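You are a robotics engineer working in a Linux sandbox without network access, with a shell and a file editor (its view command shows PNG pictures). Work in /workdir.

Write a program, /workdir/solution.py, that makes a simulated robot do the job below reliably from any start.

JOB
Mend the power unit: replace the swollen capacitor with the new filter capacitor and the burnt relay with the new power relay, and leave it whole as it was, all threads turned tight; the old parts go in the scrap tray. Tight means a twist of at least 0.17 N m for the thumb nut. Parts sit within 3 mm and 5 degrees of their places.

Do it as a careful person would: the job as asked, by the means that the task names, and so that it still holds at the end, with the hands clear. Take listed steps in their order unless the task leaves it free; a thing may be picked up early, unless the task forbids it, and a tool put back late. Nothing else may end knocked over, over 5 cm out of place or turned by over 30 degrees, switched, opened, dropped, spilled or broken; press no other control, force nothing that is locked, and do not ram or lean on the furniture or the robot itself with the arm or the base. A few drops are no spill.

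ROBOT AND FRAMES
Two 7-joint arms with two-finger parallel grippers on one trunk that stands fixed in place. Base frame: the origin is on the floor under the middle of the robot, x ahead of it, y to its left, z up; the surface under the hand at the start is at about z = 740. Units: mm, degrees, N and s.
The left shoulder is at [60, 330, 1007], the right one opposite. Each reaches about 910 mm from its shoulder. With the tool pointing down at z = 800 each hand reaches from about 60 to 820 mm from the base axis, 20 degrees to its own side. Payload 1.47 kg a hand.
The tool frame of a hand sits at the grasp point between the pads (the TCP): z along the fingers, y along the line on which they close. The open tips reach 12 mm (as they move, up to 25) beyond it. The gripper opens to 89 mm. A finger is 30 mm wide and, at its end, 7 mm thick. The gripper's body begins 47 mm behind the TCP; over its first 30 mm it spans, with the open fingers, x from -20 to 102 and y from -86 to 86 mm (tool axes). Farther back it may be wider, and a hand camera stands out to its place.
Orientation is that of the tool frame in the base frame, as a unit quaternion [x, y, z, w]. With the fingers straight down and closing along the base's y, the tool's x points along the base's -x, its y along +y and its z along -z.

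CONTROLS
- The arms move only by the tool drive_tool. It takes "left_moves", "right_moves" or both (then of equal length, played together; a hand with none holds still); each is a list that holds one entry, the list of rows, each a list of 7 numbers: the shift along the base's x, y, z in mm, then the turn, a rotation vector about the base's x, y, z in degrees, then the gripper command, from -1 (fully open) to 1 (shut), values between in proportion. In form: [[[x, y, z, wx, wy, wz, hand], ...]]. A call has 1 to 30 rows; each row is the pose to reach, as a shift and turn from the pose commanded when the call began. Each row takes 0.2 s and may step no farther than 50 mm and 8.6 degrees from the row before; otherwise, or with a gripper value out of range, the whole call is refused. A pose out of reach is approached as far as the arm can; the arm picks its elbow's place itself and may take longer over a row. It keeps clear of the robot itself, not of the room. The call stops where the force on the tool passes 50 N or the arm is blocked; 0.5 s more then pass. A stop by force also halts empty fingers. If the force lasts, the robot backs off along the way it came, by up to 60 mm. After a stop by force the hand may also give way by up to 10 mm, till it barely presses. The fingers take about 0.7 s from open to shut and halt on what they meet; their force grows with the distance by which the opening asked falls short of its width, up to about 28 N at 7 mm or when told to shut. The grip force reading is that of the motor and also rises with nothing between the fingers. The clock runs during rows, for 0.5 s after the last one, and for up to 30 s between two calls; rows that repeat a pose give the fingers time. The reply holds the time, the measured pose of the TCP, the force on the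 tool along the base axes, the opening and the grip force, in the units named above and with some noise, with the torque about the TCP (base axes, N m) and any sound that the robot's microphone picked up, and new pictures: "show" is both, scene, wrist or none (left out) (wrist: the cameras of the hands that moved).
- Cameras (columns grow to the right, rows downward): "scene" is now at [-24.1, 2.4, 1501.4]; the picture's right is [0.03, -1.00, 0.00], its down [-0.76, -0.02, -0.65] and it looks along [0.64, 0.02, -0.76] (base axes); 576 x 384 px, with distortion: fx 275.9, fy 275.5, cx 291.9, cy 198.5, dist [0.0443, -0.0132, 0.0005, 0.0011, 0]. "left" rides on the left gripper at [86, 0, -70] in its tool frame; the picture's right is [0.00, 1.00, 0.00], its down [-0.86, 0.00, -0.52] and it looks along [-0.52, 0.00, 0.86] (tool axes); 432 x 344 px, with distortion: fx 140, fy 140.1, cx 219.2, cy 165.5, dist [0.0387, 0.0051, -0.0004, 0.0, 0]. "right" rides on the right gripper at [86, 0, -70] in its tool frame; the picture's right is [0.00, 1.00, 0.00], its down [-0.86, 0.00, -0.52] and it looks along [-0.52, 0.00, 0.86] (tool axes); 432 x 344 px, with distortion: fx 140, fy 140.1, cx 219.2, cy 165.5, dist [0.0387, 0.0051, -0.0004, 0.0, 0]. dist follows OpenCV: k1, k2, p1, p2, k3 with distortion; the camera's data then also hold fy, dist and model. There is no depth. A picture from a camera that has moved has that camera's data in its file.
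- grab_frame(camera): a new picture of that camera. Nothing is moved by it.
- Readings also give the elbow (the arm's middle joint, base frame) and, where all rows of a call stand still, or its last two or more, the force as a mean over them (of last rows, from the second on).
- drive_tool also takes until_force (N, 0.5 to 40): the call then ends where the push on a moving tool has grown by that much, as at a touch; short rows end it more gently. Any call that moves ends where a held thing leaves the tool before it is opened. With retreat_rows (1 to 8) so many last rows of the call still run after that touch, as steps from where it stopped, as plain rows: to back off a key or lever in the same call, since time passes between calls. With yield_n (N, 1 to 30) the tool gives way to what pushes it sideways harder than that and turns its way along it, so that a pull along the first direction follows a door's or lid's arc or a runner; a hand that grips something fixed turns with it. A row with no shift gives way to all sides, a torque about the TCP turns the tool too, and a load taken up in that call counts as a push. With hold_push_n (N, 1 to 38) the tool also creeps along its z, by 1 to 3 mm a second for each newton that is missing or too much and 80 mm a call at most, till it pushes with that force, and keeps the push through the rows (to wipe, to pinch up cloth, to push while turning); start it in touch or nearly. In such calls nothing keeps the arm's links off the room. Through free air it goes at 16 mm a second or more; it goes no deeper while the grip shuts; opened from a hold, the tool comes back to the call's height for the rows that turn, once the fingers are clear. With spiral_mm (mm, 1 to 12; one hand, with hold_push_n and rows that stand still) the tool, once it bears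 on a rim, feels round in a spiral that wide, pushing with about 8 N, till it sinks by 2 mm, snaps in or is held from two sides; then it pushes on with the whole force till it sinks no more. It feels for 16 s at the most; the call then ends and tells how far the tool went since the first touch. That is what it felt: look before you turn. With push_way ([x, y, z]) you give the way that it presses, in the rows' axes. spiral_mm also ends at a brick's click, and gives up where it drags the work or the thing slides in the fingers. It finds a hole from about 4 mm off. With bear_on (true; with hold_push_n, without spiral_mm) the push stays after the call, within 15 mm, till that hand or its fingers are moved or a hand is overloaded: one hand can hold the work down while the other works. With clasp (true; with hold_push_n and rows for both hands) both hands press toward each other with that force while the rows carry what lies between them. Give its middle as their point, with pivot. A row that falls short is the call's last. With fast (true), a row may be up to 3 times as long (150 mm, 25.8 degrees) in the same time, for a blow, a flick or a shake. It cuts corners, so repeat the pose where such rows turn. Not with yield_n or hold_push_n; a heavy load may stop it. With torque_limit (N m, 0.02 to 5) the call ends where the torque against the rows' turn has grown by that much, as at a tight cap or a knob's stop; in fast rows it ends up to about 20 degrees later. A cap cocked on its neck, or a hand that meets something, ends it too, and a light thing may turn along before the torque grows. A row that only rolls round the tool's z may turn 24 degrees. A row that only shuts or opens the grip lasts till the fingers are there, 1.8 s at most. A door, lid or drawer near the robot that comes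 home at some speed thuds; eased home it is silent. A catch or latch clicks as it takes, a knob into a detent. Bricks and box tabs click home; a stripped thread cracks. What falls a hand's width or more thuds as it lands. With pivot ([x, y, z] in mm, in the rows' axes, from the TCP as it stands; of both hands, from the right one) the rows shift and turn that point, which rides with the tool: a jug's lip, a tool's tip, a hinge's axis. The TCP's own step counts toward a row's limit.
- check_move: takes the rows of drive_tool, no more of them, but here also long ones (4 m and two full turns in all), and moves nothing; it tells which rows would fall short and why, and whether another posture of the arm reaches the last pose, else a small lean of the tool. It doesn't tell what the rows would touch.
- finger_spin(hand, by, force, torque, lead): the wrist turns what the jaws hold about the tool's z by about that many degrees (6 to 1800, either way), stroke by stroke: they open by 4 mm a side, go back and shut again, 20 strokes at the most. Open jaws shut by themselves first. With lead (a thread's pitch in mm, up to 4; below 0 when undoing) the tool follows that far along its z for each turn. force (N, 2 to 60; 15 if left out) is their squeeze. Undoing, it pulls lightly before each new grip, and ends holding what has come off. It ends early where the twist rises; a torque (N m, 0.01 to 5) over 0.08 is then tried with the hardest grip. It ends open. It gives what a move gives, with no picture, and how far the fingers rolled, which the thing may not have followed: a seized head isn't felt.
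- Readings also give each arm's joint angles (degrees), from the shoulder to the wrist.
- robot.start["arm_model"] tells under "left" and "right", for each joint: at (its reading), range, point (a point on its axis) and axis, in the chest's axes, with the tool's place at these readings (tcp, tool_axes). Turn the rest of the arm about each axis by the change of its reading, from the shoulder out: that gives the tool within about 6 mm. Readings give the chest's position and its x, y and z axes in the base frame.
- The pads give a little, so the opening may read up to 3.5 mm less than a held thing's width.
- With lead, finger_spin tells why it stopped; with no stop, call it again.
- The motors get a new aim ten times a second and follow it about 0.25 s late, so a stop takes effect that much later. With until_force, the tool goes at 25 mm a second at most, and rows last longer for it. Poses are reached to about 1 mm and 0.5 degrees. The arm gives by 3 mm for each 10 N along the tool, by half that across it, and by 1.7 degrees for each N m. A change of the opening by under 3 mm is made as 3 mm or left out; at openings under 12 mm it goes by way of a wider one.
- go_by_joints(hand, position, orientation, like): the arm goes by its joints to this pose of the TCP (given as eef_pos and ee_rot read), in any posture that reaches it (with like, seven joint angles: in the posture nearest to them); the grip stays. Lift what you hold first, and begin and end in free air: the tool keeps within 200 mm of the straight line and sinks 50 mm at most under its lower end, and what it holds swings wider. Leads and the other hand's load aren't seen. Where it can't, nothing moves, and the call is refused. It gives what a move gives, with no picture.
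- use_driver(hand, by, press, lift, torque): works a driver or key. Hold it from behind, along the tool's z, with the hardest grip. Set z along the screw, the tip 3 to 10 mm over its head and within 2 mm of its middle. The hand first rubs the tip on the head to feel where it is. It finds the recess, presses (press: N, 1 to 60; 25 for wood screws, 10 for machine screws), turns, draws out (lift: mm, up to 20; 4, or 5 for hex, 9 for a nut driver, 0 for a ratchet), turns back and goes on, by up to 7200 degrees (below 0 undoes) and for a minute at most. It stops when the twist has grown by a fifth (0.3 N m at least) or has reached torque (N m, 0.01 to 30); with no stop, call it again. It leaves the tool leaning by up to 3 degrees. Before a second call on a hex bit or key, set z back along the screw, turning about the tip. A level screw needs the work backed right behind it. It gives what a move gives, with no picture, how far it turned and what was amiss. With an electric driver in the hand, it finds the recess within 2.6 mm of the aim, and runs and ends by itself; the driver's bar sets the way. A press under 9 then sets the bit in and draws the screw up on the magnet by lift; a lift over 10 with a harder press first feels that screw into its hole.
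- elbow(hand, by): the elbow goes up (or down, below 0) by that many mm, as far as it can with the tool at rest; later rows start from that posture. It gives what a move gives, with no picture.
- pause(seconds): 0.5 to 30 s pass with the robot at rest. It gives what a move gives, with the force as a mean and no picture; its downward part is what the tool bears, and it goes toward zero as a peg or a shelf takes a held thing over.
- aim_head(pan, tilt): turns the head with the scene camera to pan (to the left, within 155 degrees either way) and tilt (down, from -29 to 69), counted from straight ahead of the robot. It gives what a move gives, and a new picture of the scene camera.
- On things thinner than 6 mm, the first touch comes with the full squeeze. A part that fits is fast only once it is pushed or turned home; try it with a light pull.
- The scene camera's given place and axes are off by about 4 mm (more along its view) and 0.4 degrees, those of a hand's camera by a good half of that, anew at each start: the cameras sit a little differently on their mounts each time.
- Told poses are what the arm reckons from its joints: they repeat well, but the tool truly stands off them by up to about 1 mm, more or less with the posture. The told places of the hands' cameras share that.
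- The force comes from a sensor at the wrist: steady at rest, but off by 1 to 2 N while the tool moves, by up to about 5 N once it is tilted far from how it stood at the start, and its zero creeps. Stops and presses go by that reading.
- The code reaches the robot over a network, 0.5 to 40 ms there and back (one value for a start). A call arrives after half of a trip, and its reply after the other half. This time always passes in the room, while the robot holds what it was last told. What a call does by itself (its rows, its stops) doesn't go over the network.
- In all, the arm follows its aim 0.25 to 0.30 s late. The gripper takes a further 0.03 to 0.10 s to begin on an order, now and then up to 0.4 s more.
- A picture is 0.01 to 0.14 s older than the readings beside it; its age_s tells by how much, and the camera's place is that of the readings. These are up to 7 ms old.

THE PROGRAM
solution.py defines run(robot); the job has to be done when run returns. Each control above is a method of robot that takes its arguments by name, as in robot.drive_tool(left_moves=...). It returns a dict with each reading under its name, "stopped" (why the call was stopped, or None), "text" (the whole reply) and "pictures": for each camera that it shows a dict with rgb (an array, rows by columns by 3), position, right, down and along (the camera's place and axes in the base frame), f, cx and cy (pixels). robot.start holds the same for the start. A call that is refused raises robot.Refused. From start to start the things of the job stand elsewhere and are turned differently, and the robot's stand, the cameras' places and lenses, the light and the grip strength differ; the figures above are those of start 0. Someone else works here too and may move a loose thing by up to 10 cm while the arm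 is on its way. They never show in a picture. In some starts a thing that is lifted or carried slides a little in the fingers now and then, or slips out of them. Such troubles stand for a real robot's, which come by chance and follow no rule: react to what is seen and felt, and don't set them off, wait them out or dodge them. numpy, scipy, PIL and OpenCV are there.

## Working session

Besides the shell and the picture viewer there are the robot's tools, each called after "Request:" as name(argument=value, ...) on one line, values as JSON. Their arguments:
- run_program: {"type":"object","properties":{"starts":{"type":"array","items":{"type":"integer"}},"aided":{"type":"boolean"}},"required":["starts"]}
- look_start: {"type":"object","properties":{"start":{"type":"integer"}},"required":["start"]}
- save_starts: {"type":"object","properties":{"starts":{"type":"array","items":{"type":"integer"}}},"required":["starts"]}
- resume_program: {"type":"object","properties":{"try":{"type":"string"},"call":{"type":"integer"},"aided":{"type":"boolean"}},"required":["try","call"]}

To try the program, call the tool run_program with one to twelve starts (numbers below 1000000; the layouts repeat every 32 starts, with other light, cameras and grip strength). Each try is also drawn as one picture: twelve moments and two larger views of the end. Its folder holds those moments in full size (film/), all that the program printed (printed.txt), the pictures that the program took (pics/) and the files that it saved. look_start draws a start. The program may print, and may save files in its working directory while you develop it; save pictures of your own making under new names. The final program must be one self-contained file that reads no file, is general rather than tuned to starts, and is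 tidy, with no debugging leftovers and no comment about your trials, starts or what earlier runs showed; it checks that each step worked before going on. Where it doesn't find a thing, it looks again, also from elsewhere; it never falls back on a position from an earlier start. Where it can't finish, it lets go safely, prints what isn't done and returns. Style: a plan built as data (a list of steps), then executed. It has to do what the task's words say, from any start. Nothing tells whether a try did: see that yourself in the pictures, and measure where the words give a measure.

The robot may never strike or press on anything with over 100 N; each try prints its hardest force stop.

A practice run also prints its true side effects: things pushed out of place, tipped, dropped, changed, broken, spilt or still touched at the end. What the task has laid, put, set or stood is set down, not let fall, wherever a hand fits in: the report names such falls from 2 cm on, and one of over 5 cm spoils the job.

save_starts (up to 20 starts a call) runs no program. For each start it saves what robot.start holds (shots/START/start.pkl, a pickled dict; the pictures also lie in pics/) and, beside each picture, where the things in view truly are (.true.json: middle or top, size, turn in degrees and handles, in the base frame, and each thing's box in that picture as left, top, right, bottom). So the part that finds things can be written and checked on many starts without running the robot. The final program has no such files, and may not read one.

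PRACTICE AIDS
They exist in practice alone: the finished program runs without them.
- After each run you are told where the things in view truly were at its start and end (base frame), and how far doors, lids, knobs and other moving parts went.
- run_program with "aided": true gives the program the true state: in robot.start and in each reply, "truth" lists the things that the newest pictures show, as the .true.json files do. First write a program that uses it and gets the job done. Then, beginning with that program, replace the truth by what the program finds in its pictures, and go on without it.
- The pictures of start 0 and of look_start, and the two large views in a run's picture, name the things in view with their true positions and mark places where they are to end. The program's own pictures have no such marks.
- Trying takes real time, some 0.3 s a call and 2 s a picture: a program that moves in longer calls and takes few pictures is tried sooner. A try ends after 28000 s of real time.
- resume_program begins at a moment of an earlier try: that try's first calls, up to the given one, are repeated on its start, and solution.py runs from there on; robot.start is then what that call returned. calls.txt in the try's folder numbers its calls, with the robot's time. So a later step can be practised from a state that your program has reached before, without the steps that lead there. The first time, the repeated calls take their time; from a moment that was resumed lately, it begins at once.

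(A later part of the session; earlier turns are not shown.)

```bash
cd /workdir; cut -c1-190 runs/015_start1/log.txt | grep -v mount | tail -n +14
```

```text
   real 165s
== take the guard off [35 223s]
[39 227s] v4 spot power unit at [664.6 129.9 784.9] yaw -89.6 tilt 0 ERR [-0.4 -0.1 -0.1] yaw 0.4 (tilt 0) [1.51, 1.14, 0.62] 0.2s
[44 234s] shut left 55.9 grip 28.3 [-0.2  0.1  0.8]
   real 27s
== pull the swollen capacitor [55 254s]
[65 268s] v5 spot power unit at [666.1 129.3 785.1] yaw -90.8 tilt 0 ERR [ 1.1 -0.7  0.1] yaw -0.8 (tilt 0) [1.64, 1.64, 1.09] 0.3s
[70 275s] shut right 30.0 grip 28.0 [-0.3  2.5  0.7]
[71 278s] drive_tool {'heard': 'pop'} None z 844.3 w 30.0
   real 18s
== put the swollen capacitor in the scrap tray [72 279s]
[75 282s] v6 spot scrap tray at [691.7 -87.1 751.6] yaw -5.5 tilt 0 ERR [ 1.7 -0.1  0.6] yaw 0.5 (tilt 0) [1.68, 1.68, 1.51] 0.2s
[87 296s] v7 spot scrap tray at [692.2 -87.1 752.3] yaw -5.3 tilt 0 ERR [ 2.2 -0.1  1.3] yaw 0.7 (tilt 0) [1.51, 1.48, 1.47] 0.2s
   tray 0 107 True
   real 12s
== plug in the filter capacitor [87 296s]
[97 313s] v8 spot filter capacitor at [529.8 140.9 754.7] yaw -57.9 tilt 90 ERR [-0.2 -0.1 -0.3] yaw -0.9 (tilt 90) [1.02, 0.99, 0.99] 0.8s
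[101 320s] v9 spot filter capacitor at [531.  139.4 754.9] yaw -56.2 tilt 90 ERR [ 1.  -1.6 -0.1] yaw 0.8 (tilt 90) [1.4, 1.35, 1.35] 0.9s
[105 327s] shut left 30.0 grip 27.7 [0.2 0.1 0.1]
[108 330s] v10 held filter capacitor moved [-1.3 -0.4  1. ] [-0.3  1.2 -0.5] [1.41, 1.23] ERR [ 0.2 -0.6  0.7] yaw 104.2 (tilt 90)
[112 336s] v11 held filter capacitor moved [-0.6  0.   0.4] [-0.2 -0.1 -0.4] [1.29, 1.29] ERR [ 0.1 -0.9  1.2] yaw 3.3 (tilt 68)
   key True -1.0
[117 345s] v12 held filter capacitor moved [ 0.2  1.9 -0.4] [ 0.1  0.1 -0.2] [0.89, 0.89] ERR [0.3 1.  0.7] yaw 3.5 (tilt 68)
[121 350s] shut right 30.0 grip 28.5 [-0.3 -0.2  0.8]
plug in the filter capacitor: the right arm's move was refused: it found no way there; nothing moved
[136 369s] v13 spot power unit at [665.1 128.  785.3] yaw -92.1 tilt 0 ERR [ 2.1 -1.   0.3] yaw -1.1 (tilt 0) [1.46] 0.1s
[136 369s] v13 held filter capacitor moved [ 0.  -0.2  2.4] [-0.1  0.4  0. ] [0.9, 0.89] ERR [-1.7  0.2  2.5] yaw 7.9 (tilt 1)
[139 371s] v14 spot power unit at [665.1 126.5 785.8] yaw -92.4 tilt 0 ERR [ 2.1 -2.5  0.8] yaw -1.4 (tilt 0) [1.27] 0.1s
[139 371s] v14 held filter capacitor moved [-0.7 -0.1  0.6] [-0.1  0.5 -0. ] [0.91, 0.92] ERR [-2.1 -0.1  3.6] yaw 8.2 (tilt 1)
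   peck [0.  3.5 0. ] h 2.81 rim 2.81 [-1.9 -0.9  3.8] at [-0.   3.8]
   peck [ 0.  -3.5  0. ] h 2.82 rim 2.81 [-1.1 -0.3  3.1] at [ 0.4 -2.9]
   peck [0. 0. 0.] h 3.01 rim 2.82 [-1.2 -0.5  3.8] at [0.8 0.4]
   peck [-1.8  0.   0. ] h 2.81 rim 2.82 [-0.9 -0.4  3.5] at [-1.2  0.5]
   peck [1.8 0.  0. ] h 2.72 rim 2.82 [-1.3 -0.4  3.3] at [2.5 0.4]
   peck [ 0.   0.  -3.5] h 2.81 rim 2.82 [-1.1 -0.6  3.2] at [0.4 0.3]
   peck [0.  0.  3.5] h 2.81 rim 2.82 [ 0.  -0.   3.1] at [0.7 0.3]
   peck [-1.8  0.  -3.5] h 2.71 rim 2.82 [-0.8 -0.1  3.3] at [-1.7  0.8]
   peck [-1.8  0.   3.5] h 2.61 rim 2.82 [-0.7 -0.4  3.2] at [-1.7  0.1]
   peck [ 1.8  0.  -3.5] h 2.92 rim 2.82 [-1.4 -0.4  3.3] at [2.2 0.3]
   peck [1.8 0.  3.5] h 2.92 rim 2.82 [ 0.6 -0.1  2.7] at [2.5 0.1]
   peck [-3.6  0.   0. ] h 3.00 rim 2.82 [-1.  -0.4  3.4] at [-3.3  0.4]
   peck [3.6 0.  0. ] h 2.82 rim 2.82 [-1.2 -0.4  3.3] at [3.9 0.1]
   peck [-3.6  0.  -3.5] h 2.80 rim 2.82 [-1.1 -0.8  4. ] at [-3.1  0.8]
   peck [-3.6  0.   3.5] h 2.80 rim 2.82 [-0.7 -0.2  3.6] at [-2.9  0.4]
   peck [ 3.6  0.  -3.5] h 2.72 rim 2.82 [-0.5  0.1  3.3] at [3.9 0.2]
   peck [3.6 0.  3.5] h 2.72 rim 2.82 [-1.4 -0.5  3.4] at [ 3.6 -0.2]
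   peck [ 0.  -1.3  0. ] h 2.81 rim 2.82 [-0.7 -0.5  3.3] at [ 0.2 -1. ]
   peck [0.  1.3 0. ] h 2.71 rim 2.82 [-1.8 -0.9  3.9] at [0.2 1.1]
   peck [ 0.  0. -7.] h 2.81 rim 2.82 [-0.9 -0.4  3.3] at [-0.   0.6]
   peck [0. 0. 7.] h 2.81 rim 2.82 [-1.  -0.2  3.5] at [ 0.1 -0.1]
   peck [-5.4  0.   0. ] h 2.60 rim 2.82 [-0.5  0.1  3.2] at [-5.3  0.2]
   peck [5.4 0.  0. ] h 4.32 rim 2.82 [-1.2 -0.9  4.7] at [6.1 0.1]
   peck [-1.8 -1.3  0. ] h 4.41 rim 2.82 [-1.2 -0.8  4.2] at [-1.  -0.9]
   peck [ 1.8 -1.3  0. ] h 4.42 rim 2.82 [-1.3 -0.8  5.1] at [ 2.2 -1.3]
   peck [-1.8  1.3  0. ] h 4.31 rim 2.82 [-2.1 -1.1  4.6] at [-1.8  1.6]
   peck [1.8 1.3 0. ] h 4.31 rim 2.82 [-1.5 -0.6  4.8] at [2.1 1. ]
   peck [-1.8  0.  -7. ] h 4.31 rim 2.82 [-0.5 -0.9  4.5] at [-1.1  0.7]
   peck [-1.8  0.   7. ] h 4.41 rim 2.82 [-0.7 -0.5  4.7] at [-1.2 -0.1]
   peck [ 1.8  0.  -7. ] h 4.32 rim 2.82 [-0.9 -0.1  5.2] at [2.3 0.8]
   peck [1.8 0.  7. ] h 4.42 rim 2.82 [-1.1 -0.5  4.5] at [ 2.3 -0.4]
   peck [ 0.  -1.3 -3.5] h 4.41 rim 2.82 [-1.4 -0.7  4.8] at [ 0.4 -1.3]
plug in the filter capacitor: the filter capacitor found no way in
[179 477s] v15 spot power unit at [664.7 127.6 786. ] yaw -92.4 tilt 0 ERR [ 1.7 -1.4  1. ] yaw -1.4 (tilt 0) [1.32] 0.1s
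[179 477s] v15 held filter capacitor moved [-0.5  0.   1.3] [ 0. -1.  0.] [0.86, 0.87] ERR [-2.8  0.4  3.2] yaw 10.4 (tilt 2)
[182 480s] v16 spot power unit at [665.2 126.  786.2] yaw -92.9 tilt 0 ERR [ 2.2 -3.   1.2] yaw -1.9 (tilt 0) [1.16] 0.1s
[182 480s] v16 held filter capacitor moved [-0.4  0.1  0.5] [ 0.   0.4 -0.1] [0.88, 0.87] ERR [-3.   0.3  3.8] yaw 10.6 (tilt 1)
   peck [0.  3.5 0. ] h 1.95 rim 2.05 [-1.6 -1.5  4.3] at [0.1 3.1]
   peck [ 0.  -3.5  0. ] h 2.08 rim 2.05 [-1.  -0.8  3.9] at [-0.2 -3.7]
   peck [0. 0. 0.] h 2.17 rim 2.08 [-1.  -0.9  3.9] at [0.4 0.1]
   peck [-1.8  0.   0. ] h 2.27 rim 2.08 [-0.8 -0.5  3.6] at [-1.4  0.2]
   peck [1.8 0.  0. ] h 2.17 rim 2.08 [-0.9 -0.8  4. ] at [2.4 0.2]
   peck [ 0.   0.  -3.5] h 1.97 rim 2.08 [-0.4 -0.8  4.2] at [0.6 0.6]
   peck [0.  0.  3.5] h 1.97 rim 2.08 [-1.  -0.8  4. ] at [ 0.4 -0.4]
   peck [-1.8  0.  -3.5] h 2.16 rim 2.08 [-0.2  0.1  3.2] at [-1.6  0.7]
   peck [-1.8  0.   3.5] h 1.87 rim 2.08 [-0.9 -1.2  4.2] at [-1.2 -0.1]
   peck [ 1.8  0.  -3.5] h 1.97 rim 2.08 [-0.2 -0.2  3.4] at [2.5 0.3]
   peck [1.8 0.  3.5] h 1.87 rim 2.08 [-1. -1.  4.] at [ 2.4 -0.6]
   peck [-3.6  0.   0. ] h 2.06 rim 2.08 [-1.1 -1.1  4.1] at [-3.3 -0.1]
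   peck [3.6 0.  0. ] h 1.97 rim 2.08 [-1.  -0.8  3.7] at [ 3.6 -0.5]
   peck [-3.6  0.  -3.5] h 2.36 rim 2.08 [-1.  -0.9  4. ] at [-3.2  0.4]
   peck [-3.6  0.   3.5] h 2.27 rim 2.08 [-0.8 -0.7  4.1] at [-3. -0.]
   peck [ 3.6  0.  -3.5] h 2.07 rim 2.08 [-0.9 -0.5  3.5] at [ 4.  -0.2]
   peck [3.6 0.  3.5] h 4.57 rim 2.08 [-0.9 -0.8  6.4] at [ 4.2 -0.3]
   peck [ 0.  -1.3  0. ] h 4.77 rim 2.08 [-1.6 -1.4  6. ] at [ 0.8 -1.3]
   peck [0.  1.3 0. ] h 4.66 rim 2.08 [-3.3 -2.4  7. ] at [-0.1  1. ]
   peck [ 0.  0. -7.] h 4.66 rim 2.08 [-1.3 -1.7  6.7] at [0.4 0.4]
   peck [0. 0. 7.] h 4.57 rim 2.08 [-2.7 -2.   6.1] at [-0.  -0.1]
   peck [-5.4  0.   0. ] h 4.56 rim 2.08 [-1.9 -0.9  7.1] at [-4.8  1.1]
   peck [5.4 0.  0. ] h 4.57 rim 2.08 [-1.9 -1.1  6.9] at [ 5.7 -0. ]
   peck [-1.8 -1.3  0. ] h 4.57 rim 2.08 [-0.5 -1.   5.6] at [-1.3 -1.1]
   peck [ 1.8 -1.3  0. ] h 4.47 rim 2.08 [-0.9 -0.8  6.8] at [ 2.2 -0.8]
   peck [-1.8  1.3  0. ] h 4.46 rim 2.08 [-1.6 -1.5  5.9] at [-1.6  1.8]
   peck [1.8 1.3 0. ] h 4.56 rim 2.08 [-1.9 -1.3  6.4] at [2.4 1.6]
   peck [-1.8  0.  -7. ] h 4.56 rim 2.08 [-1.9 -1.2  6.1] at [-1.   0.7]
   peck [-1.8  0.   7. ] h 4.37 rim 2.08 [-2.1 -1.1  5.8] at [-1.7 -0. ]
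   peck [ 1.8  0.  -7. ] h 4.66 rim 2.08 [-0.8 -0.7  6.4] at [2.5 0.9]
   peck [1.8 0.  7. ] h 4.57 rim 2.08 [-2.  -1.   6.6] at [ 2.1 -0.1]
   peck [ 0.  -1.3 -3.5] h 4.67 rim 2.08 [-1.9 -1.   6.8] at [ 0.2 -0.7]
plug in the filter capacitor: the filter capacitor found no way in
[222 585s] v17 spot power unit at [665.2 128.3 786.6] yaw -92.4 tilt 0 ERR [ 2.2 -0.7  1.6] yaw -1.4 (tilt 0) [1.32] 0.1s
[222 585s] v17 held filter capacitor moved [-0.4 -0.   1.8] [-0.   0.4 -0.3] [0.82, 0.83] ERR [-2.6  0.1  3.4] yaw 11.3 (tilt 0)
[225 588s] v18 spot power unit at [665.5 125.3 786.8] yaw -92.9 tilt 0 ERR [ 2.5 -3.7  1.8] yaw -1.9 (tilt 0) [1.16] 0.1s
[225 588s] v18 held filter capacitor moved [-0.5 -0.1  0.5] [-0.1  0.4 -0.2] [0.86, 0.88] ERR [-3.3  0.6  4. ] yaw 10.9 (tilt 1)
   peck [0.  3.5 0. ] h 1.47 rim 1.47 [-1.9 -1.2  3.9] at [-0.   3.6]
   peck [ 0.  -3.5  0. ] h 1.70 rim 1.47 [-1.3 -0.9  3.4] at [ 0.4 -3.3]
   peck [0. 0. 0.] h 1.79 rim 1.70 [-1.2 -0.8  3.5] at [0.2 0.1]
   peck [-1.8  0.   0. ] h 1.79 rim 1.70 [-0.3 -0.7  3.5] at [-1.4 -0. ]
   peck [1.8 0.  0. ] h 1.69 rim 1.70 [-1.4 -0.7  3.8] at [ 1.8 -0. ]
   peck [ 0.   0.  -3.5] h 1.58 rim 1.70 [-1.3 -0.7  3.6] at [0.2 0.3]
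   peck [0.  0.  3.5] h 1.69 rim 1.70 [-1.  -0.8  3.8] at [ 0.3 -0.5]
   peck [-1.8  0.  -3.5] h 1.88 rim 1.70 [-1.2 -1.   3.8] at [-1.3 -0. ]
   peck [-1.8  0.   3.5] h 1.79 rim 1.70 [-0.8 -0.7  3.8] at [-1.8 -0.2]
   peck [ 1.8  0.  -3.5] h 1.78 rim 1.70 [-1.2 -1.2  3.9] at [ 2.3 -0.2]
   peck [1.8 0.  3.5] h 1.79 rim 1.70 [-1.  -0.6  3.6] at [ 2.  -0.3]
   peck [-3.6  0.   0. ] h 1.59 rim 1.70 [-1.2 -1.   3.6] at [-3.2  0.2]
   peck [3.6 0.  0. ] h 1.69 rim 1.70 [-1.2 -0.8  3.9] at [3.8 0.2]
   peck [-3.6  0.  -3.5] h 1.59 rim 1.70 [-1.2 -0.9  3.6] at [-3.3  0.5]
   peck [-3.6  0.   3.5] h 1.49 rim 1.70 [-0.9 -0.9  3.3] at [-3.3 -0.4]
   peck [ 3.6  0.  -3.5] h 1.58 rim 1.70 [-0.7 -0.4  3.9] at [ 3.9 -0.3]
   peck [3.6 0.  3.5] h 1.59 rim 1.70 [-1.4 -0.7  3.4] at [ 4.1 -0.4]
   peck [ 0.  -1.3  0. ] h 1.69 rim 1.70 [-1.3 -0.8  3.6] at [ 0.3 -1.5]
   peck [0.  1.3 0. ] h 1.58 rim 1.70 [-1.2 -1.   3.8] at [0.6 1.1]
   peck [ 0.  0. -7.] h 1.58 rim 1.70 [-1.1 -1.2  3.7] at [0.2 0.6]
   peck [0. 0. 7.] h 1.59 rim 1.70 [-1.3 -0.9  4. ] at [ 0.3 -0.5]
   peck [-5.4  0.   0. ] h 1.59 rim 1.70 [-1.3 -0.7  3.5] at [-5.2  0.3]
   peck [5.4 0.  0. ] h 3.89 rim 1.70 [-1.2 -1.5  5.9] at [ 5.7 -0.3]
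   peck [-1.8 -1.3  0. ] h 3.99 rim 1.70 [-1.9 -1.3  6.3] at [-1.2 -1.2]
   peck [ 1.8 -1.3  0. ] h 3.69 rim 1.70 [-0.8 -1.4  5.8] at [ 2.3 -1.3]
   peck [-1.8  1.3  0. ] h 3.78 rim 1.70 [-2.1 -1.5  5.9] at [-1.1  2. ]
   peck [1.8 1.3 0. ] h 3.78 rim 1.70 [-2.  -1.4  5.5] at [2.  1.2]
   peck [-1.8  0.  -7. ] h 3.78 rim 1.70 [-2.1 -1.3  5.8] at [-1.3  0.9]
   peck [-1.8  0.   7. ] h 3.89 rim 1.70 [-1.9 -1.4  6. ] at [-1.5 -0.1]
   peck [ 1.8  0.  -7. ] h 3.78 rim 1.70 [-2.3 -1.4  5.8] at [2.3 0.6]
   peck [1.8 0.  7. ] h 3.69 rim 1.70 [-2.8 -2.1  6.2] at [ 1.6 -0.7]
   peck [ 0.  -1.3 -3.5] h 3.89 rim 1.70 [-1.5 -1.   5.8] at [ 0.3 -0.8]
plug in the filter capacitor: the filter capacitor found no way in
[265 693s] v19 spot power unit at [665.1 127.8 786.7] yaw -92.5 tilt 0 ERR [ 2.1 -1.2  1.7] yaw -1.5 (tilt 0) [1.23] 0.1s
[265 693s] v19 held filter capacitor moved [-0.6 -0.1  1.6] [-0.2 -0.6 -0.3] [0.83, 0.88] ERR [-2.2  0.3  3.7] yaw 11.3 (tilt 1)
[268 696s] v20 spot power unit at [665.8 128.6 787.1] yaw -92.8 tilt 0 ERR [ 2.8 -0.4  2.1] yaw -1.8 (tilt 0) [1.19] 0.1s
[268 696s] v20 held filter capacitor moved [-0.3 -0.2  0.3] [-0.2  0.5 -0.2] [0.79, 0.86] ERR [-3.  -0.2  4.3] yaw 11.4 (tilt 1)
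   peck [0.  3.5 0. ] h 1.65 rim 1.65 [-0.9 -0.6  3.5] at [0.3 3.3]
   peck [ 0.  -3.5  0. ] h 1.90 rim 1.65 [-1.1 -1.1  3.9] at [-0.2 -3.2]
   peck [0. 0. 0.] h 1.68 rim 1.90 [-1.8 -1.1  4. ] at [ 0.1 -0.1]
   peck [-1.8  0.   0. ] h 1.97 rim 1.90 [-2.9 -1.1  4.3] at [-2.3  0.4]
   peck [1.8 0.  0. ] h 1.68 rim 1.90 [ 0.2 -0.5  3.3] at [ 2.  -0.4]
   peck [ 0.   0.  -3.5] h 1.57 rim 1.90 [-1.  -0.3  3.4] at [-0.   0.2]
   peck [0.  0.  3.5] h 1.58 rim 1.90 [-2.  -1.2  4.1] at [-0.4 -0.3]
   peck [-1.8  0.  -3.5] h 1.77 rim 1.90 [-1.  -0.7  3.8] at [-1.5  0.3]
   peck [-1.8  0.   3.5] h 1.87 rim 1.90 [-1.8 -1.2  3.9] at [-1.7 -0.4]
   peck [ 1.8  0.  -3.5] h 1.68 rim 1.90 [-0.9 -0.6  3.7] at [ 2.  -0.2]
   peck [1.8 0.  3.5] h 1.68 rim 1.90 [-1.3 -0.9  3.9] at [ 1.9 -0.7]
   peck [-3.6  0.   0. ] h 1.87 rim 1.90 [-0.7 -0.6  3.1] at [-3.3 -0.2]
   peck [3.6 0.  0. ] h 1.88 rim 1.90 [-1.  -0.5  3.8] at [ 3.5 -0.4]
   peck [-3.6  0.  -3.5] h 1.87 rim 1.90 [-1.5 -0.7  3.6] at [-3.7  0.5]
   peck [-3.6  0.   3.5] h 1.47 rim 1.90 [-0.1 -1.   3. ] at [-3.2 -0.7]
   peck [ 3.6  0.  -3.5] h 1.78 rim 1.90 [-0.8 -0.7  3.4] at [ 3.7 -0.1]
   peck [3.6 0.  3.5] h 1.78 rim 1.90 [ 0.1 -0.2  3.2] at [ 4.2 -0.5]
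   peck [ 0.  -1.3  0. ] h 1.89 rim 1.90 [-0.7 -0.7  3.1] at [ 0.3 -1.5]
   peck [0.  1.3 0. ] h 1.56 rim 1.90 [-1.8 -1.1  4.1] at [0.1 1. ]
   peck [ 0.  0. -7.] h 1.57 rim 1.90 [-1.5 -1.   3.5] at [-0.1  0.3]
   peck [0. 0. 7.] h 1.88 rim 1.90 [-1.8 -1.4  4.1] at [ 0.1 -0.1]
   peck [-5.4  0.   0. ] h 1.67 rim 1.90 [-0.9 -0.6  3.7] at [-4.7  0.2]
   peck [5.4 0.  0. ] h 1.78 rim 1.90 [-1.1 -0.9  3.5] at [ 5.4 -0.5]
   peck [-1.8 -1.3  0. ] h 1.68 rim 1.90 [-0.9 -0.5  3.7] at [-1.5 -1. ]
   peck [ 1.8 -1.3  0. ] h 1.69 rim 1.90 [-0.8 -0.8  3.7] at [ 2.  -1.2]
   peck [-1.8  1.3  0. ] h 1.46 rim 1.90 [-1.4 -0.9  3.6] at [-1.4  1. ]
   peck [1.8 1.3 0. ] h 1.57 rim 1.90 [-1.8 -0.9  3.9] at [1.5 0.9]
   peck [-1.8  0.  -7. ] h 1.57 rim 1.90 [-1.4 -0.9  3.8] at [-2.1  0.6]
   peck [-1.8  0.   7. ] h 1.48 rim 1.90 [-0.9 -0.5  3.6] at [-1.6 -0. ]
   peck [ 1.8  0.  -7. ] h 1.57 rim 1.90 [-1.2 -0.6  3.1] at [1.7 0.2]
   peck [1.8 0.  7. ] h 1.48 rim 1.90 [-1.6 -1.   3.9] at [ 2.  -1.1]
   peck [ 0.  -1.3 -3.5] h 1.88 rim 1.90 [-1.  -0.7  3.7] at [ 0.4 -1.3]
plug in the filter capacitor: the filter capacitor found no way in
[308 802s] v21 spot power unit at [665.6 128.9 787.5] yaw -92.5 tilt 0 ERR [ 1.6 -0.1  2.5] yaw -1.5 (tilt 0) [1.27] 0.1s
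[308 802s] v21 held filter capacitor moved [-1.3 -0.2 -0.6] [ 0.   2.7 -0.3] [0.72, 0.73] ERR [-4.2  0.   3.2] yaw 12.4 (tilt 2)
[311 804s] v22 spot power unit at [666.2 128.7 787.5] yaw -93.0 tilt 1 ERR [ 2.2 -0.3  2.5] yaw -2.0 (tilt 0) [1.24] 0.0s
[311 804s] v22 held filter capacitor moved [ 1.3 -0.1  0.1] [ 0.   3.5 -0.2] [0.65, 0.76] ERR [-2.6 -0.4  4. ] yaw 12.4 (tilt 2)
   peck [0.  3.5 0. ] h 1.96 rim 1.96 [-1.2 -0.3  4.2] at [-0.1  3.2]
   peck [ 0.  -3.5  0. ] h 1.52 rim 1.96 [-1.1 -0.3  4.3] at [-0.1 -3.9]
   peck [0. 0. 0.] h 1.69 rim 1.96 [-1.6 -1.   4.5] at [ 0.2 -0.4]
   peck [-1.8  0.   0. ] h 2.09 rim 1.96 [-1.4 -0.9  4.3] at [-2.5  0.1]
   peck [1.8 0.  0. ] h 1.90 rim 1.96 [-1.  -0.9  4.1] at [ 1.9 -0.8]
   peck [ 0.   0.  -3.5] h 1.99 rim 1.96 [-1.8 -0.9  4. ] at [-0.1 -0.2]
   peck [0.  0.  3.5] h 1.99 rim 1.96 [-1.5 -0.7  4.2] at [-0.5 -0.5]
   peck [-1.8  0.  -3.5] h 1.89 rim 1.96 [-1.4 -0.8  5.3] at [-2.   0.1]
   peck [-1.8  0.   3.5] h 1.69 rim 1.96 [-0.3 -0.3  3.7] at [-1.5 -0.4]
   peck [ 1.8  0.  -3.5] h 1.90 rim 1.96 [-1.  -0.5  4. ] at [ 2.  -0.2]
   peck [1.8 0.  3.5] h 1.80 rim 1.96 [-1.  -0.7  4.3] at [ 2.  -0.3]
   peck [-3.6  0.   0. ] h 1.98 rim 1.96 [-0.7 -0.5  3.8] at [-3.7  0.4]
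   peck [3.6 0.  0. ] h 1.91 rim 1.96 [-0.9 -0.2  3.9] at [ 4.  -0.3]
   peck [-3.6  0.  -3.5] h 1.88 rim 1.96 [-1.4 -0.8  4.3] at [-3.9 -0.1]
   peck [-3.6  0.   3.5] h 1.78 rim 1.96 [-1.5 -0.6  4.5] at [-3.6 -0.1]
   peck [ 3.6  0.  -3.5] h 1.81 rim 1.96 [-1.3 -1.   4.4] at [ 3.1 -0.1]
   peck [3.6 0.  3.5] h 1.71 rim 1.96 [-0.7 -0.2  4.1] at [ 3.8 -0.1]
   peck [ 0.  -1.3  0. ] h 1.90 rim 1.96 [-1.4 -0.8  4.2] at [ 0.1 -1.4]
   peck [0.  1.3 0. ] h 1.68 rim 1.96 [-1.5 -0.5  3.8] at [-0.5  1.7]
   peck [ 0.  0. -7.] h 1.79 rim 1.96 [-1.3 -1.   4.2] at [-0.3  0. ]
   peck [0. 0. 7.] h 1.79 rim 1.96 [-0.8 -0.6  3.9] at [-0.2  0.1]
   peck [-5.4  0.   0. ] h 1.57 rim 1.96 [-0.8 -0.6  4.5] at [-5.8  0.1]
   peck [5.4 0.  0. ] h 1.71 rim 1.96 [-0.9 -0.9  4.2] at [ 5.1 -0.6]
   peck [-1.8 -1.3  0. ] h 1.70 rim 1.96 [-0.7 -0.1  3.6] at [-2. -1.]
   peck [ 1.8 -1.3  0. ] h 1.81 rim 1.96 [-0.8 -0.5  4.1] at [ 1.5 -1.3]
   peck [-1.8  1.3  0. ] h 1.97 rim 1.96 [-1.1 -0.5  4.2] at [-2.   1.2]
   peck [1.8 1.3 0. ] h 1.59 rim 1.96 [-3.4 -1.5  4.3] at [1.2 1. ]
   peck [-1.8  0.  -7. ] h 1.89 rim 1.96 [-1.3 -0.6  4.1] at [-2.3 -0.5]
   peck [-1.8  0.   7. ] h 1.59 rim 1.96 [-0.6 -1.2  4.5] at [-1.6  0. ]
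   peck [ 1.8  0.  -7. ] h 2.20 rim 1.96 [-1.1 -0.8  4.2] at [ 1.2 -0.3]
   peck [1.8 0.  7. ] h 2.10 rim 1.96 [-1.3 -0.7  4.4] at [ 1.4 -0.1]
   peck [ 0.  -1.3 -3.5] h 2.00 rim 1.96 [-0.7 -0.4  4.3] at [-0.5 -1.6]
plug in the filter capacitor: the filter capacitor found no way in
Can't plug in the filter capacitor: 6 attempts went wrong.
Not done: plug in the filter capacitor; pull the burnt relay; put the burnt relay in the scrap tray; plug in the power relay; put the guard back; screw the thumb nut tight; take the hands cl
```

```bash
cd /workdir; ls; wc -l dev/src/*.py
```

```text
dev
pics
runs
shots
solution.py
start0
v
  117 dev/src/10_base.py
  116 dev/src/20_chain.py
  108 dev/src/22_shapes.py
  242 dev/src/25_view.py
  191 dev/src/27_things.py
  233 dev/src/30_arm.py
  171 dev/src/40_rig.py
  337 dev/src/50_skills.py
  187 dev/src/90_plan.py
 1702 total
```

```bash
cd /workdir; cat dev/src/10_base.py dev/src/20_chain.py dev/src/22_shapes.py
```

```text
"""Mend the power unit: swap its capacitor and its relay, then close it up again.

The right hand opens the unit, pulls the old parts and plugs in the new ones.
The new parts lie on their sides, so the left hand lifts each one by its pin end
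and offers it to the right hand, which takes it by the head.

Lengths are in mm, angles in degrees, forces in N; poses are 4 x 4 matrices.
"""
import copy
from collections import namedtuple

import cv2
import numpy as np
from scipy.spatial.transform import Rotation as Rot

TABLE = 740.0


class Failed(Exception):
    """A step that can't be finished."""


class Slipped(Exception):
    """An attempt that went wrong in a way that a fresh attempt may mend."""


# ---------------------------------------------------------------- poses

def shift(x=0.0, y=0.0, z=0.0):
    pose = np.eye(4)
    pose[:3, 3] = x, y, z
    return pose


def turn(x=0.0, y=0.0, z=0.0):
    pose = np.eye(4)
    pose[:3, :3] = cv2.Rodrigues(np.radians([x, y, z]))[0]
    return pose


def inv(pose):
    return np.linalg.inv(pose)


def carry(pose, points):
    return np.asarray(points, float) @ pose[:3, :3].T + pose[:3, 3]


def rotvec(pose):
    return Rot.from_matrix(pose[:3, :3]).as_rotvec(degrees=True)


def heading(vector):
    return float(np.degrees(np.arctan2(vector[1], vector[0])))


def wrap(angle, period=360.0):
    return (angle + period / 2) % period - period / 2


def unit_vector(vector):
    vector = np.asarray(vector, float)
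    return vector / np.maximum(np.linalg.norm(vector, axis=-1, keepdims=True), 1e-9)


def flat(x, y, z=TABLE, yaw=0.0):
    """The pose of a level thing."""
    return shift(x, y, z) @ turn(z=yaw)


FINGERS_DOWN = turn(y=180)


def over(x, y, z, yaw=0.0):
    """A tool pose with the fingers down; at yaw 0 the camera is on the robot's side."""
    return flat(x, y, z, yaw) @ FINGERS_DOWN


def raised(pose, by):
    return shift(z=by) @ pose


def at_height(pose, z):
    return raised(pose, z - pose[2, 3])


def apart(first, second):
    return float(np.linalg.norm((first - second)[:3, 3]))


def aligning(start, end):
    """The least turn that takes one direction into another."""
    axis = np.cross(start, end)
    return turn(*unit_vector(axis) * np.degrees(np.arctan2(np.linalg.norm(axis), np.dot(start, end))))


UP = np.array([0.0, 0.0, 1.0])
LEVEL = np.eye(4)
Box = namedtuple("Box", "pose half")


def box(pose, x, y, z):
    """The box that spans these ranges in the frame of the pose."""
    low, high = np.array([x, y, z], float).T
    return Box(pose @ shift(*(low + high) / 2), (high - low) / 2)


def distance_to(boxes, points):
    """The signed distance from each point to the nearest of the boxes."""
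    nearest = np.full(points.shape[:-1], 1e4)
    for pose, half in boxes:
        beyond = np.abs((points - pose[:3, 3]) @ pose[:3, :3]) - half
        gap = np.linalg.norm(np.maximum(beyond, 0), axis=-1) + np.minimum(beyond.max(-1), 0)
        nearest = np.minimum(nearest, gap)
    return nearest


# ---------------------------------------------------------------- arm geometry

OPEN = 89.0
FINGER_HALF = 15.0


def tip_reach(width):
    """How far the fingertips stand beyond the TCP at this opening."""
    return float(np.interp(width, [0, 22, 36, 45, 60, 75, 89], [24.6, 25.4, 24.7, 23.7, 21.1, 17.2, 12.3]))


def hand_balls(width):
    """Balls (x, y, z, radius) in the tool frame that cover the fingers, the body and the camera."""
    tip, half = tip_reach(width), width / 2
    balls = [(0, 0, -140, 48), (-36, 0, -100, 27), (86, 0, -70, 26), (50, 0, -100, 24)]
    for side in (-1, 1):
        balls += [(x, side * (half + 4), tip - back, 4.5) for x in (-11, 0, 11) for back in (4.5, 12, 20, 28, 36)]
        balls += [(x, side * (half + 8), tip - back, 5.5) for x in (-5, 5) for back in (19, 28, 36)]
        balls += [(0, side * (half + 10), tip - 46, 14), (0, side * (half + 24), tip - 63, 19),
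                  (0, side * 24, -80, 33), (0, side * 20, -112, 38)]
    return np.array(balls, float)


class Chain:
    """The joints of one arm. Its methods take many postures at once, one to a row."""

    def __init__(self, start, side):
        model = start["arm_model"][side]
        chest = np.eye(4)
        chest[:3, :3], chest[:3, 3] = np.array(start["chest axes"]).T, start["chest position"]
        self.zero = np.array(model["at"])
        self.low, self.high = np.array(model["range"]).T
        self.points = carry(chest, model["point"])
        self.axes = unit_vector(model["axis"]) @ chest[:3, :3].T
        self.tool = np.eye(4)
        self.tool[:3, :3] = Rot.from_matrix(np.array(model["tool_axes"]).T).as_matrix()
        self.tool[:3, 3] = model["tcp"]
        self.tool = chest @ self.tool
        self.cross = np.array([np.cross(np.eye(3), axis) for axis in self.axes])

    def forward(self, postures):
        """The tool poses, and the points and axes of the joints."""
        angles = np.radians(np.atleast_2d(postures) - self.zero)[..., None, None]
        turns = np.eye(3) + np.sin(angles) * self.cross + (1 - np.cos(angles)) * (self.cross @ self.cross)
        links = np.tile(np.eye(4), turns.shape[:2] + (1, 1))
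        links[..., :3, :3] = turns
        links[..., :3, 3] = self.points - np.einsum("njab,jb->nja", turns, self.points)
        for joint in range(1, 7):
            links[:, joint] = links[:, joint - 1] @ links[:, joint]
        points = np.einsum("njab,jb->nja", links[..., :3, :3], self.points) + links[..., :3, 3]
        axes = np.einsum("njab,jb->nja", links[..., :3, :3], self.axes)
        return links[:, 6] @ self.tool, points, axes

    def _toward(self, postures, pose, damping):
        """The least change of the joints that leads toward the pose, and how far off the tool is."""
        tools, points, axes = self.forward(postures)
        lever = 200.0
        jacobian = np.concatenate([np.cross(axes, tools[:, None, :3, 3] - points), lever * axes], -1)
        off = np.c_[pose[:3, 3] - tools[:, :3, 3],
                    lever * Rot.from_matrix(pose[:3, :3] @ tools[:, :3, :3].transpose(0, 2, 1)).as_rotvec()]
        normal = jacobian.transpose(0, 2, 1) @ jacobian + damping ** 2 * np.eye(6)
        change = (jacobian @ np.linalg.solve(normal, off[..., None]))[..., 0]
        return np.degrees(change), np.linalg.norm(off, axis=1)

    def postures(self, pose, near):
        """A spread of postures that reach the pose, with the elbow above the wrist's line."""
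        bearing = heading(pose[:3, 3] - self.points[0]) * np.sign(self.axes[0, 2])
        found = np.array([near] + [[bearing - 0.6 * swivel, 35, swivel, 90, wrist, 70, near[6]]
                                   for swivel in range(-120, 121, 15) for wrist in (-70, 0, 70)], float)
        for _ in range(28):
            change, off = self._toward(found, pose, 8.0)
            found += change * np.minimum(1, 25 / (np.abs(change).max(1, keepdims=True) + 1e-9))
        found = wrap(found)
        return found[(off < 0.5) & (self.play(found) > 3)]

    def follow(self, postures, poses):
        """The postures that the controller passes while the tool moves through these poses."""
        postures, path = np.atleast_2d(postures).astype(float), []
        for pose in poses:
            for _ in range(2):
                change, off = self._toward(postures, pose, 2.0)
                postures = postures + np.clip(change, -15, 15)
            path.append(np.where(off[:, None] < 3, postures, self.high))
        return np.stack(path, 1)

    def play(self, postures):
        """How far the joint nearest to its end is from that end."""
        return np.minimum(postures - self.low, self.high - postures).min(-1)

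    def balls(self, postures, hand):
        """The middles and radii of balls that cover the arm, followed by the given balls of the hand."""
        tools, points, axes = self.forward(postures)
        shoulder, elbow, wrist, flange = points[:, 0], points[:, 3], points[:, 5], points[:, 6]
        forearm = axes[:, 4] * np.sign(np.sum(axes[:, 4] * (wrist - elbow), 1, keepdims=True))
        links = [((shoulder + elbow) / 2, 68), (elbow - 20 * axes[:, 3], 55), (elbow + 68 * axes[:, 3], 58),
                 (wrist - 325 * forearm + 30 * axes[:, 3], 55), (wrist - 220 * forearm, 55),
                 (wrist - 140 * forearm, 52), (wrist - 25 * forearm + 50 * axes[:, 5], 48),
                 (wrist - 25 * forearm - 50 * axes[:, 5], 48), (flange - 110 * tools[:, :3, 2], 55),
                 (flange - 40 * tools[:, :3, 2], 50)]
        held = hand[:, :3] @ tools[:, :3, :3].transpose(0, 2, 1) + tools[:, None, :3, 3]
        middles = np.concatenate([np.stack([middle for middle, _ in links], 1), held], 1)
        return middles, np.r_[[radius for _, radius in links], hand[:, 3]]


def poses_between(first, last, step=15.0, angle=6.0):
    """Poses along the straight way from one pose to another, without the first."""
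    way, spin = last[:3, 3] - first[:3, 3], rotvec(last @ inv(first))
    count = max(1, int(np.ceil(max(np.linalg.norm(way) / step, np.linalg.norm(spin) / angle) - 1e-6)))
    poses = []
    for share in np.arange(1, count + 1) / count:
        pose = turn(*spin * share) @ first
        pose[:3, 3] = first[:3, 3] + way * share
        poses.append(pose)
    return poses


# ---------------------------------------------------------------- shapes

class Shape:
    """What a camera sees of a thing.

    edges: rows of (point, direction, normal of one face, normal of the other face).
    spots: rows of (point, normal times area), each with the name of its colour.
    solids: boxes that hide what lies behind them.
    """

    def __init__(self, edges, spots, colours, solids=()):
        self.edges, self.spots = np.reshape(edges, (-1, 4, 3)), np.reshape(spots, (-1, 2, 3))
        self.colours, self.solids = np.array(colours, str), list(solids)

    def __add__(self, other):
        return Shape(np.vstack([self.edges, other.edges]), np.vstack([self.spots, other.spots]),
                     np.r_[self.colours, other.colours], self.solids + other.solids)

    def placed(self, pose):
        edges, spots = self.edges @ pose[:3, :3].T, self.spots @ pose[:3, :3].T
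        edges[:, 0] += pose[:3, 3]
        spots[:, 0] += pose[:3, 3]
        return Shape(edges, spots, self.colours, [Box(pose @ place, half) for place, half in self.solids])

    @property
    def middle(self):
        return self.edges[:, 0].mean(0)


NOTHING = Shape([], [], [])


def rectangle(x, y):
    return np.array([[x[0], y[0]], [x[1], y[0]], [x[1], y[1]], [x[0], y[1]]], float)


def square(half):
    return rectangle((-half, half), (-half, half))


def circle(radius, count=36):
    angles = np.linspace(0, 2 * np.pi, count, endpoint=False)
    return radius * np.c_[np.cos(angles), np.sin(angles)]


def shares(length, step):
    count = max(1, round(length / step))
    return (np.arange(count) + 0.5) / count


def line(start, end, normal, other=(0, 0, 0), step=2.5):
    """An edge between faces with these normals; with one normal, a border painted on that face."""
    start, way = np.array(start, float), np.subtract(end, start)
    return Shape([[start + share * way, unit_vector(way), normal, other]
                  for share in shares(np.linalg.norm(way), step)], [], [])


def face(outline, z, colour, up=1.0, step=2.5):
    """The spots of a level face."""
    low, size = outline.min(0), np.ptp(outline, axis=0)
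    grid = [low + size * (a, b) for a in shares(size[0], step) for b in shares(size[1], step)]
    spots = [[(*point, z), (0, 0, up * size.prod() / len(grid))] for point in grid
             if colour and cv2.pointPolygonTest(outline.astype(np.float32), tuple(point), False) > 0]
    return Shape([], spots, [colour] * len(spots))


def patch(outline, z, colour, step=2.5):
    """A level patch of colour with its border."""
    borders = (line((*a, z), (*b, z), (0, 0, 1), step=step) for a, b in zip(outline, np.roll(outline, -1, 0)))
    return sum(borders, face(outline, z, colour, step=1.5 * step))


def prism(outline, z, side=None, top=None, bottom=None, step=2.5, rims=(0, 1)):
    """An upright solid with these colours; rims tells which of the lower and the upper rim show as edges."""
    shape = face(outline, z[1], top, 1.0, 1.5 * step) + face(outline, z[0], bottom, -1.0, 1.5 * step)
    ends = np.roll(outline, -1, 0)
    normals = unit_vector(np.c_[(ends - outline)[:, ::-1] * (1, -1), np.zeros(len(ends))])
    for a, b, normal, before in zip(outline, ends, normals, np.roll(normals, 1, 0)):
        shape += line((*a, z[0]), (*a, z[1]), normal, before, step)
        for rim in rims:
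            shape += line((*a, z[rim]), (*b, z[rim]), normal, (0, 0, 2 * rim - 1), step)
        wide, high = np.linalg.norm(b - a), z[1] - z[0]
        grid = [(*(a + (b - a) * s), z[0] + high * t) for s in shares(wide, 2 * step) for t in shares(high, 2 * step)]
        if side:
            shape += Shape([], [[point, normal * wide * high / len(grid)] for point in grid], [side] * len(grid))
    return shape


def solid(x, y, z):
    return Shape([], [], [], [box(np.eye(4), x, y, z)])


def corners(of):
    signs = np.array([[x, y, z] for x in (-1, 1) for y in (-1, 1) for z in (-1, 1)])
    return carry(of.pose, signs * of.half)


def hidden(points, eye, boxes):
    """Which points lie behind one of the boxes."""
    behind = np.zeros(len(points), bool)
    for pose, half in boxes:
        start = (eye - pose[:3, 3]) @ pose[:3, :3]
        way = (points - eye) @ pose[:3, :3] + 1e-9
        cuts = np.stack([(0.6 - half - start) / way, (half - 0.6 - start) / way])
        behind |= np.maximum(cuts.min(0).max(1), 0) < np.minimum(cuts.max(0).min(1), 1)
    return behind
```

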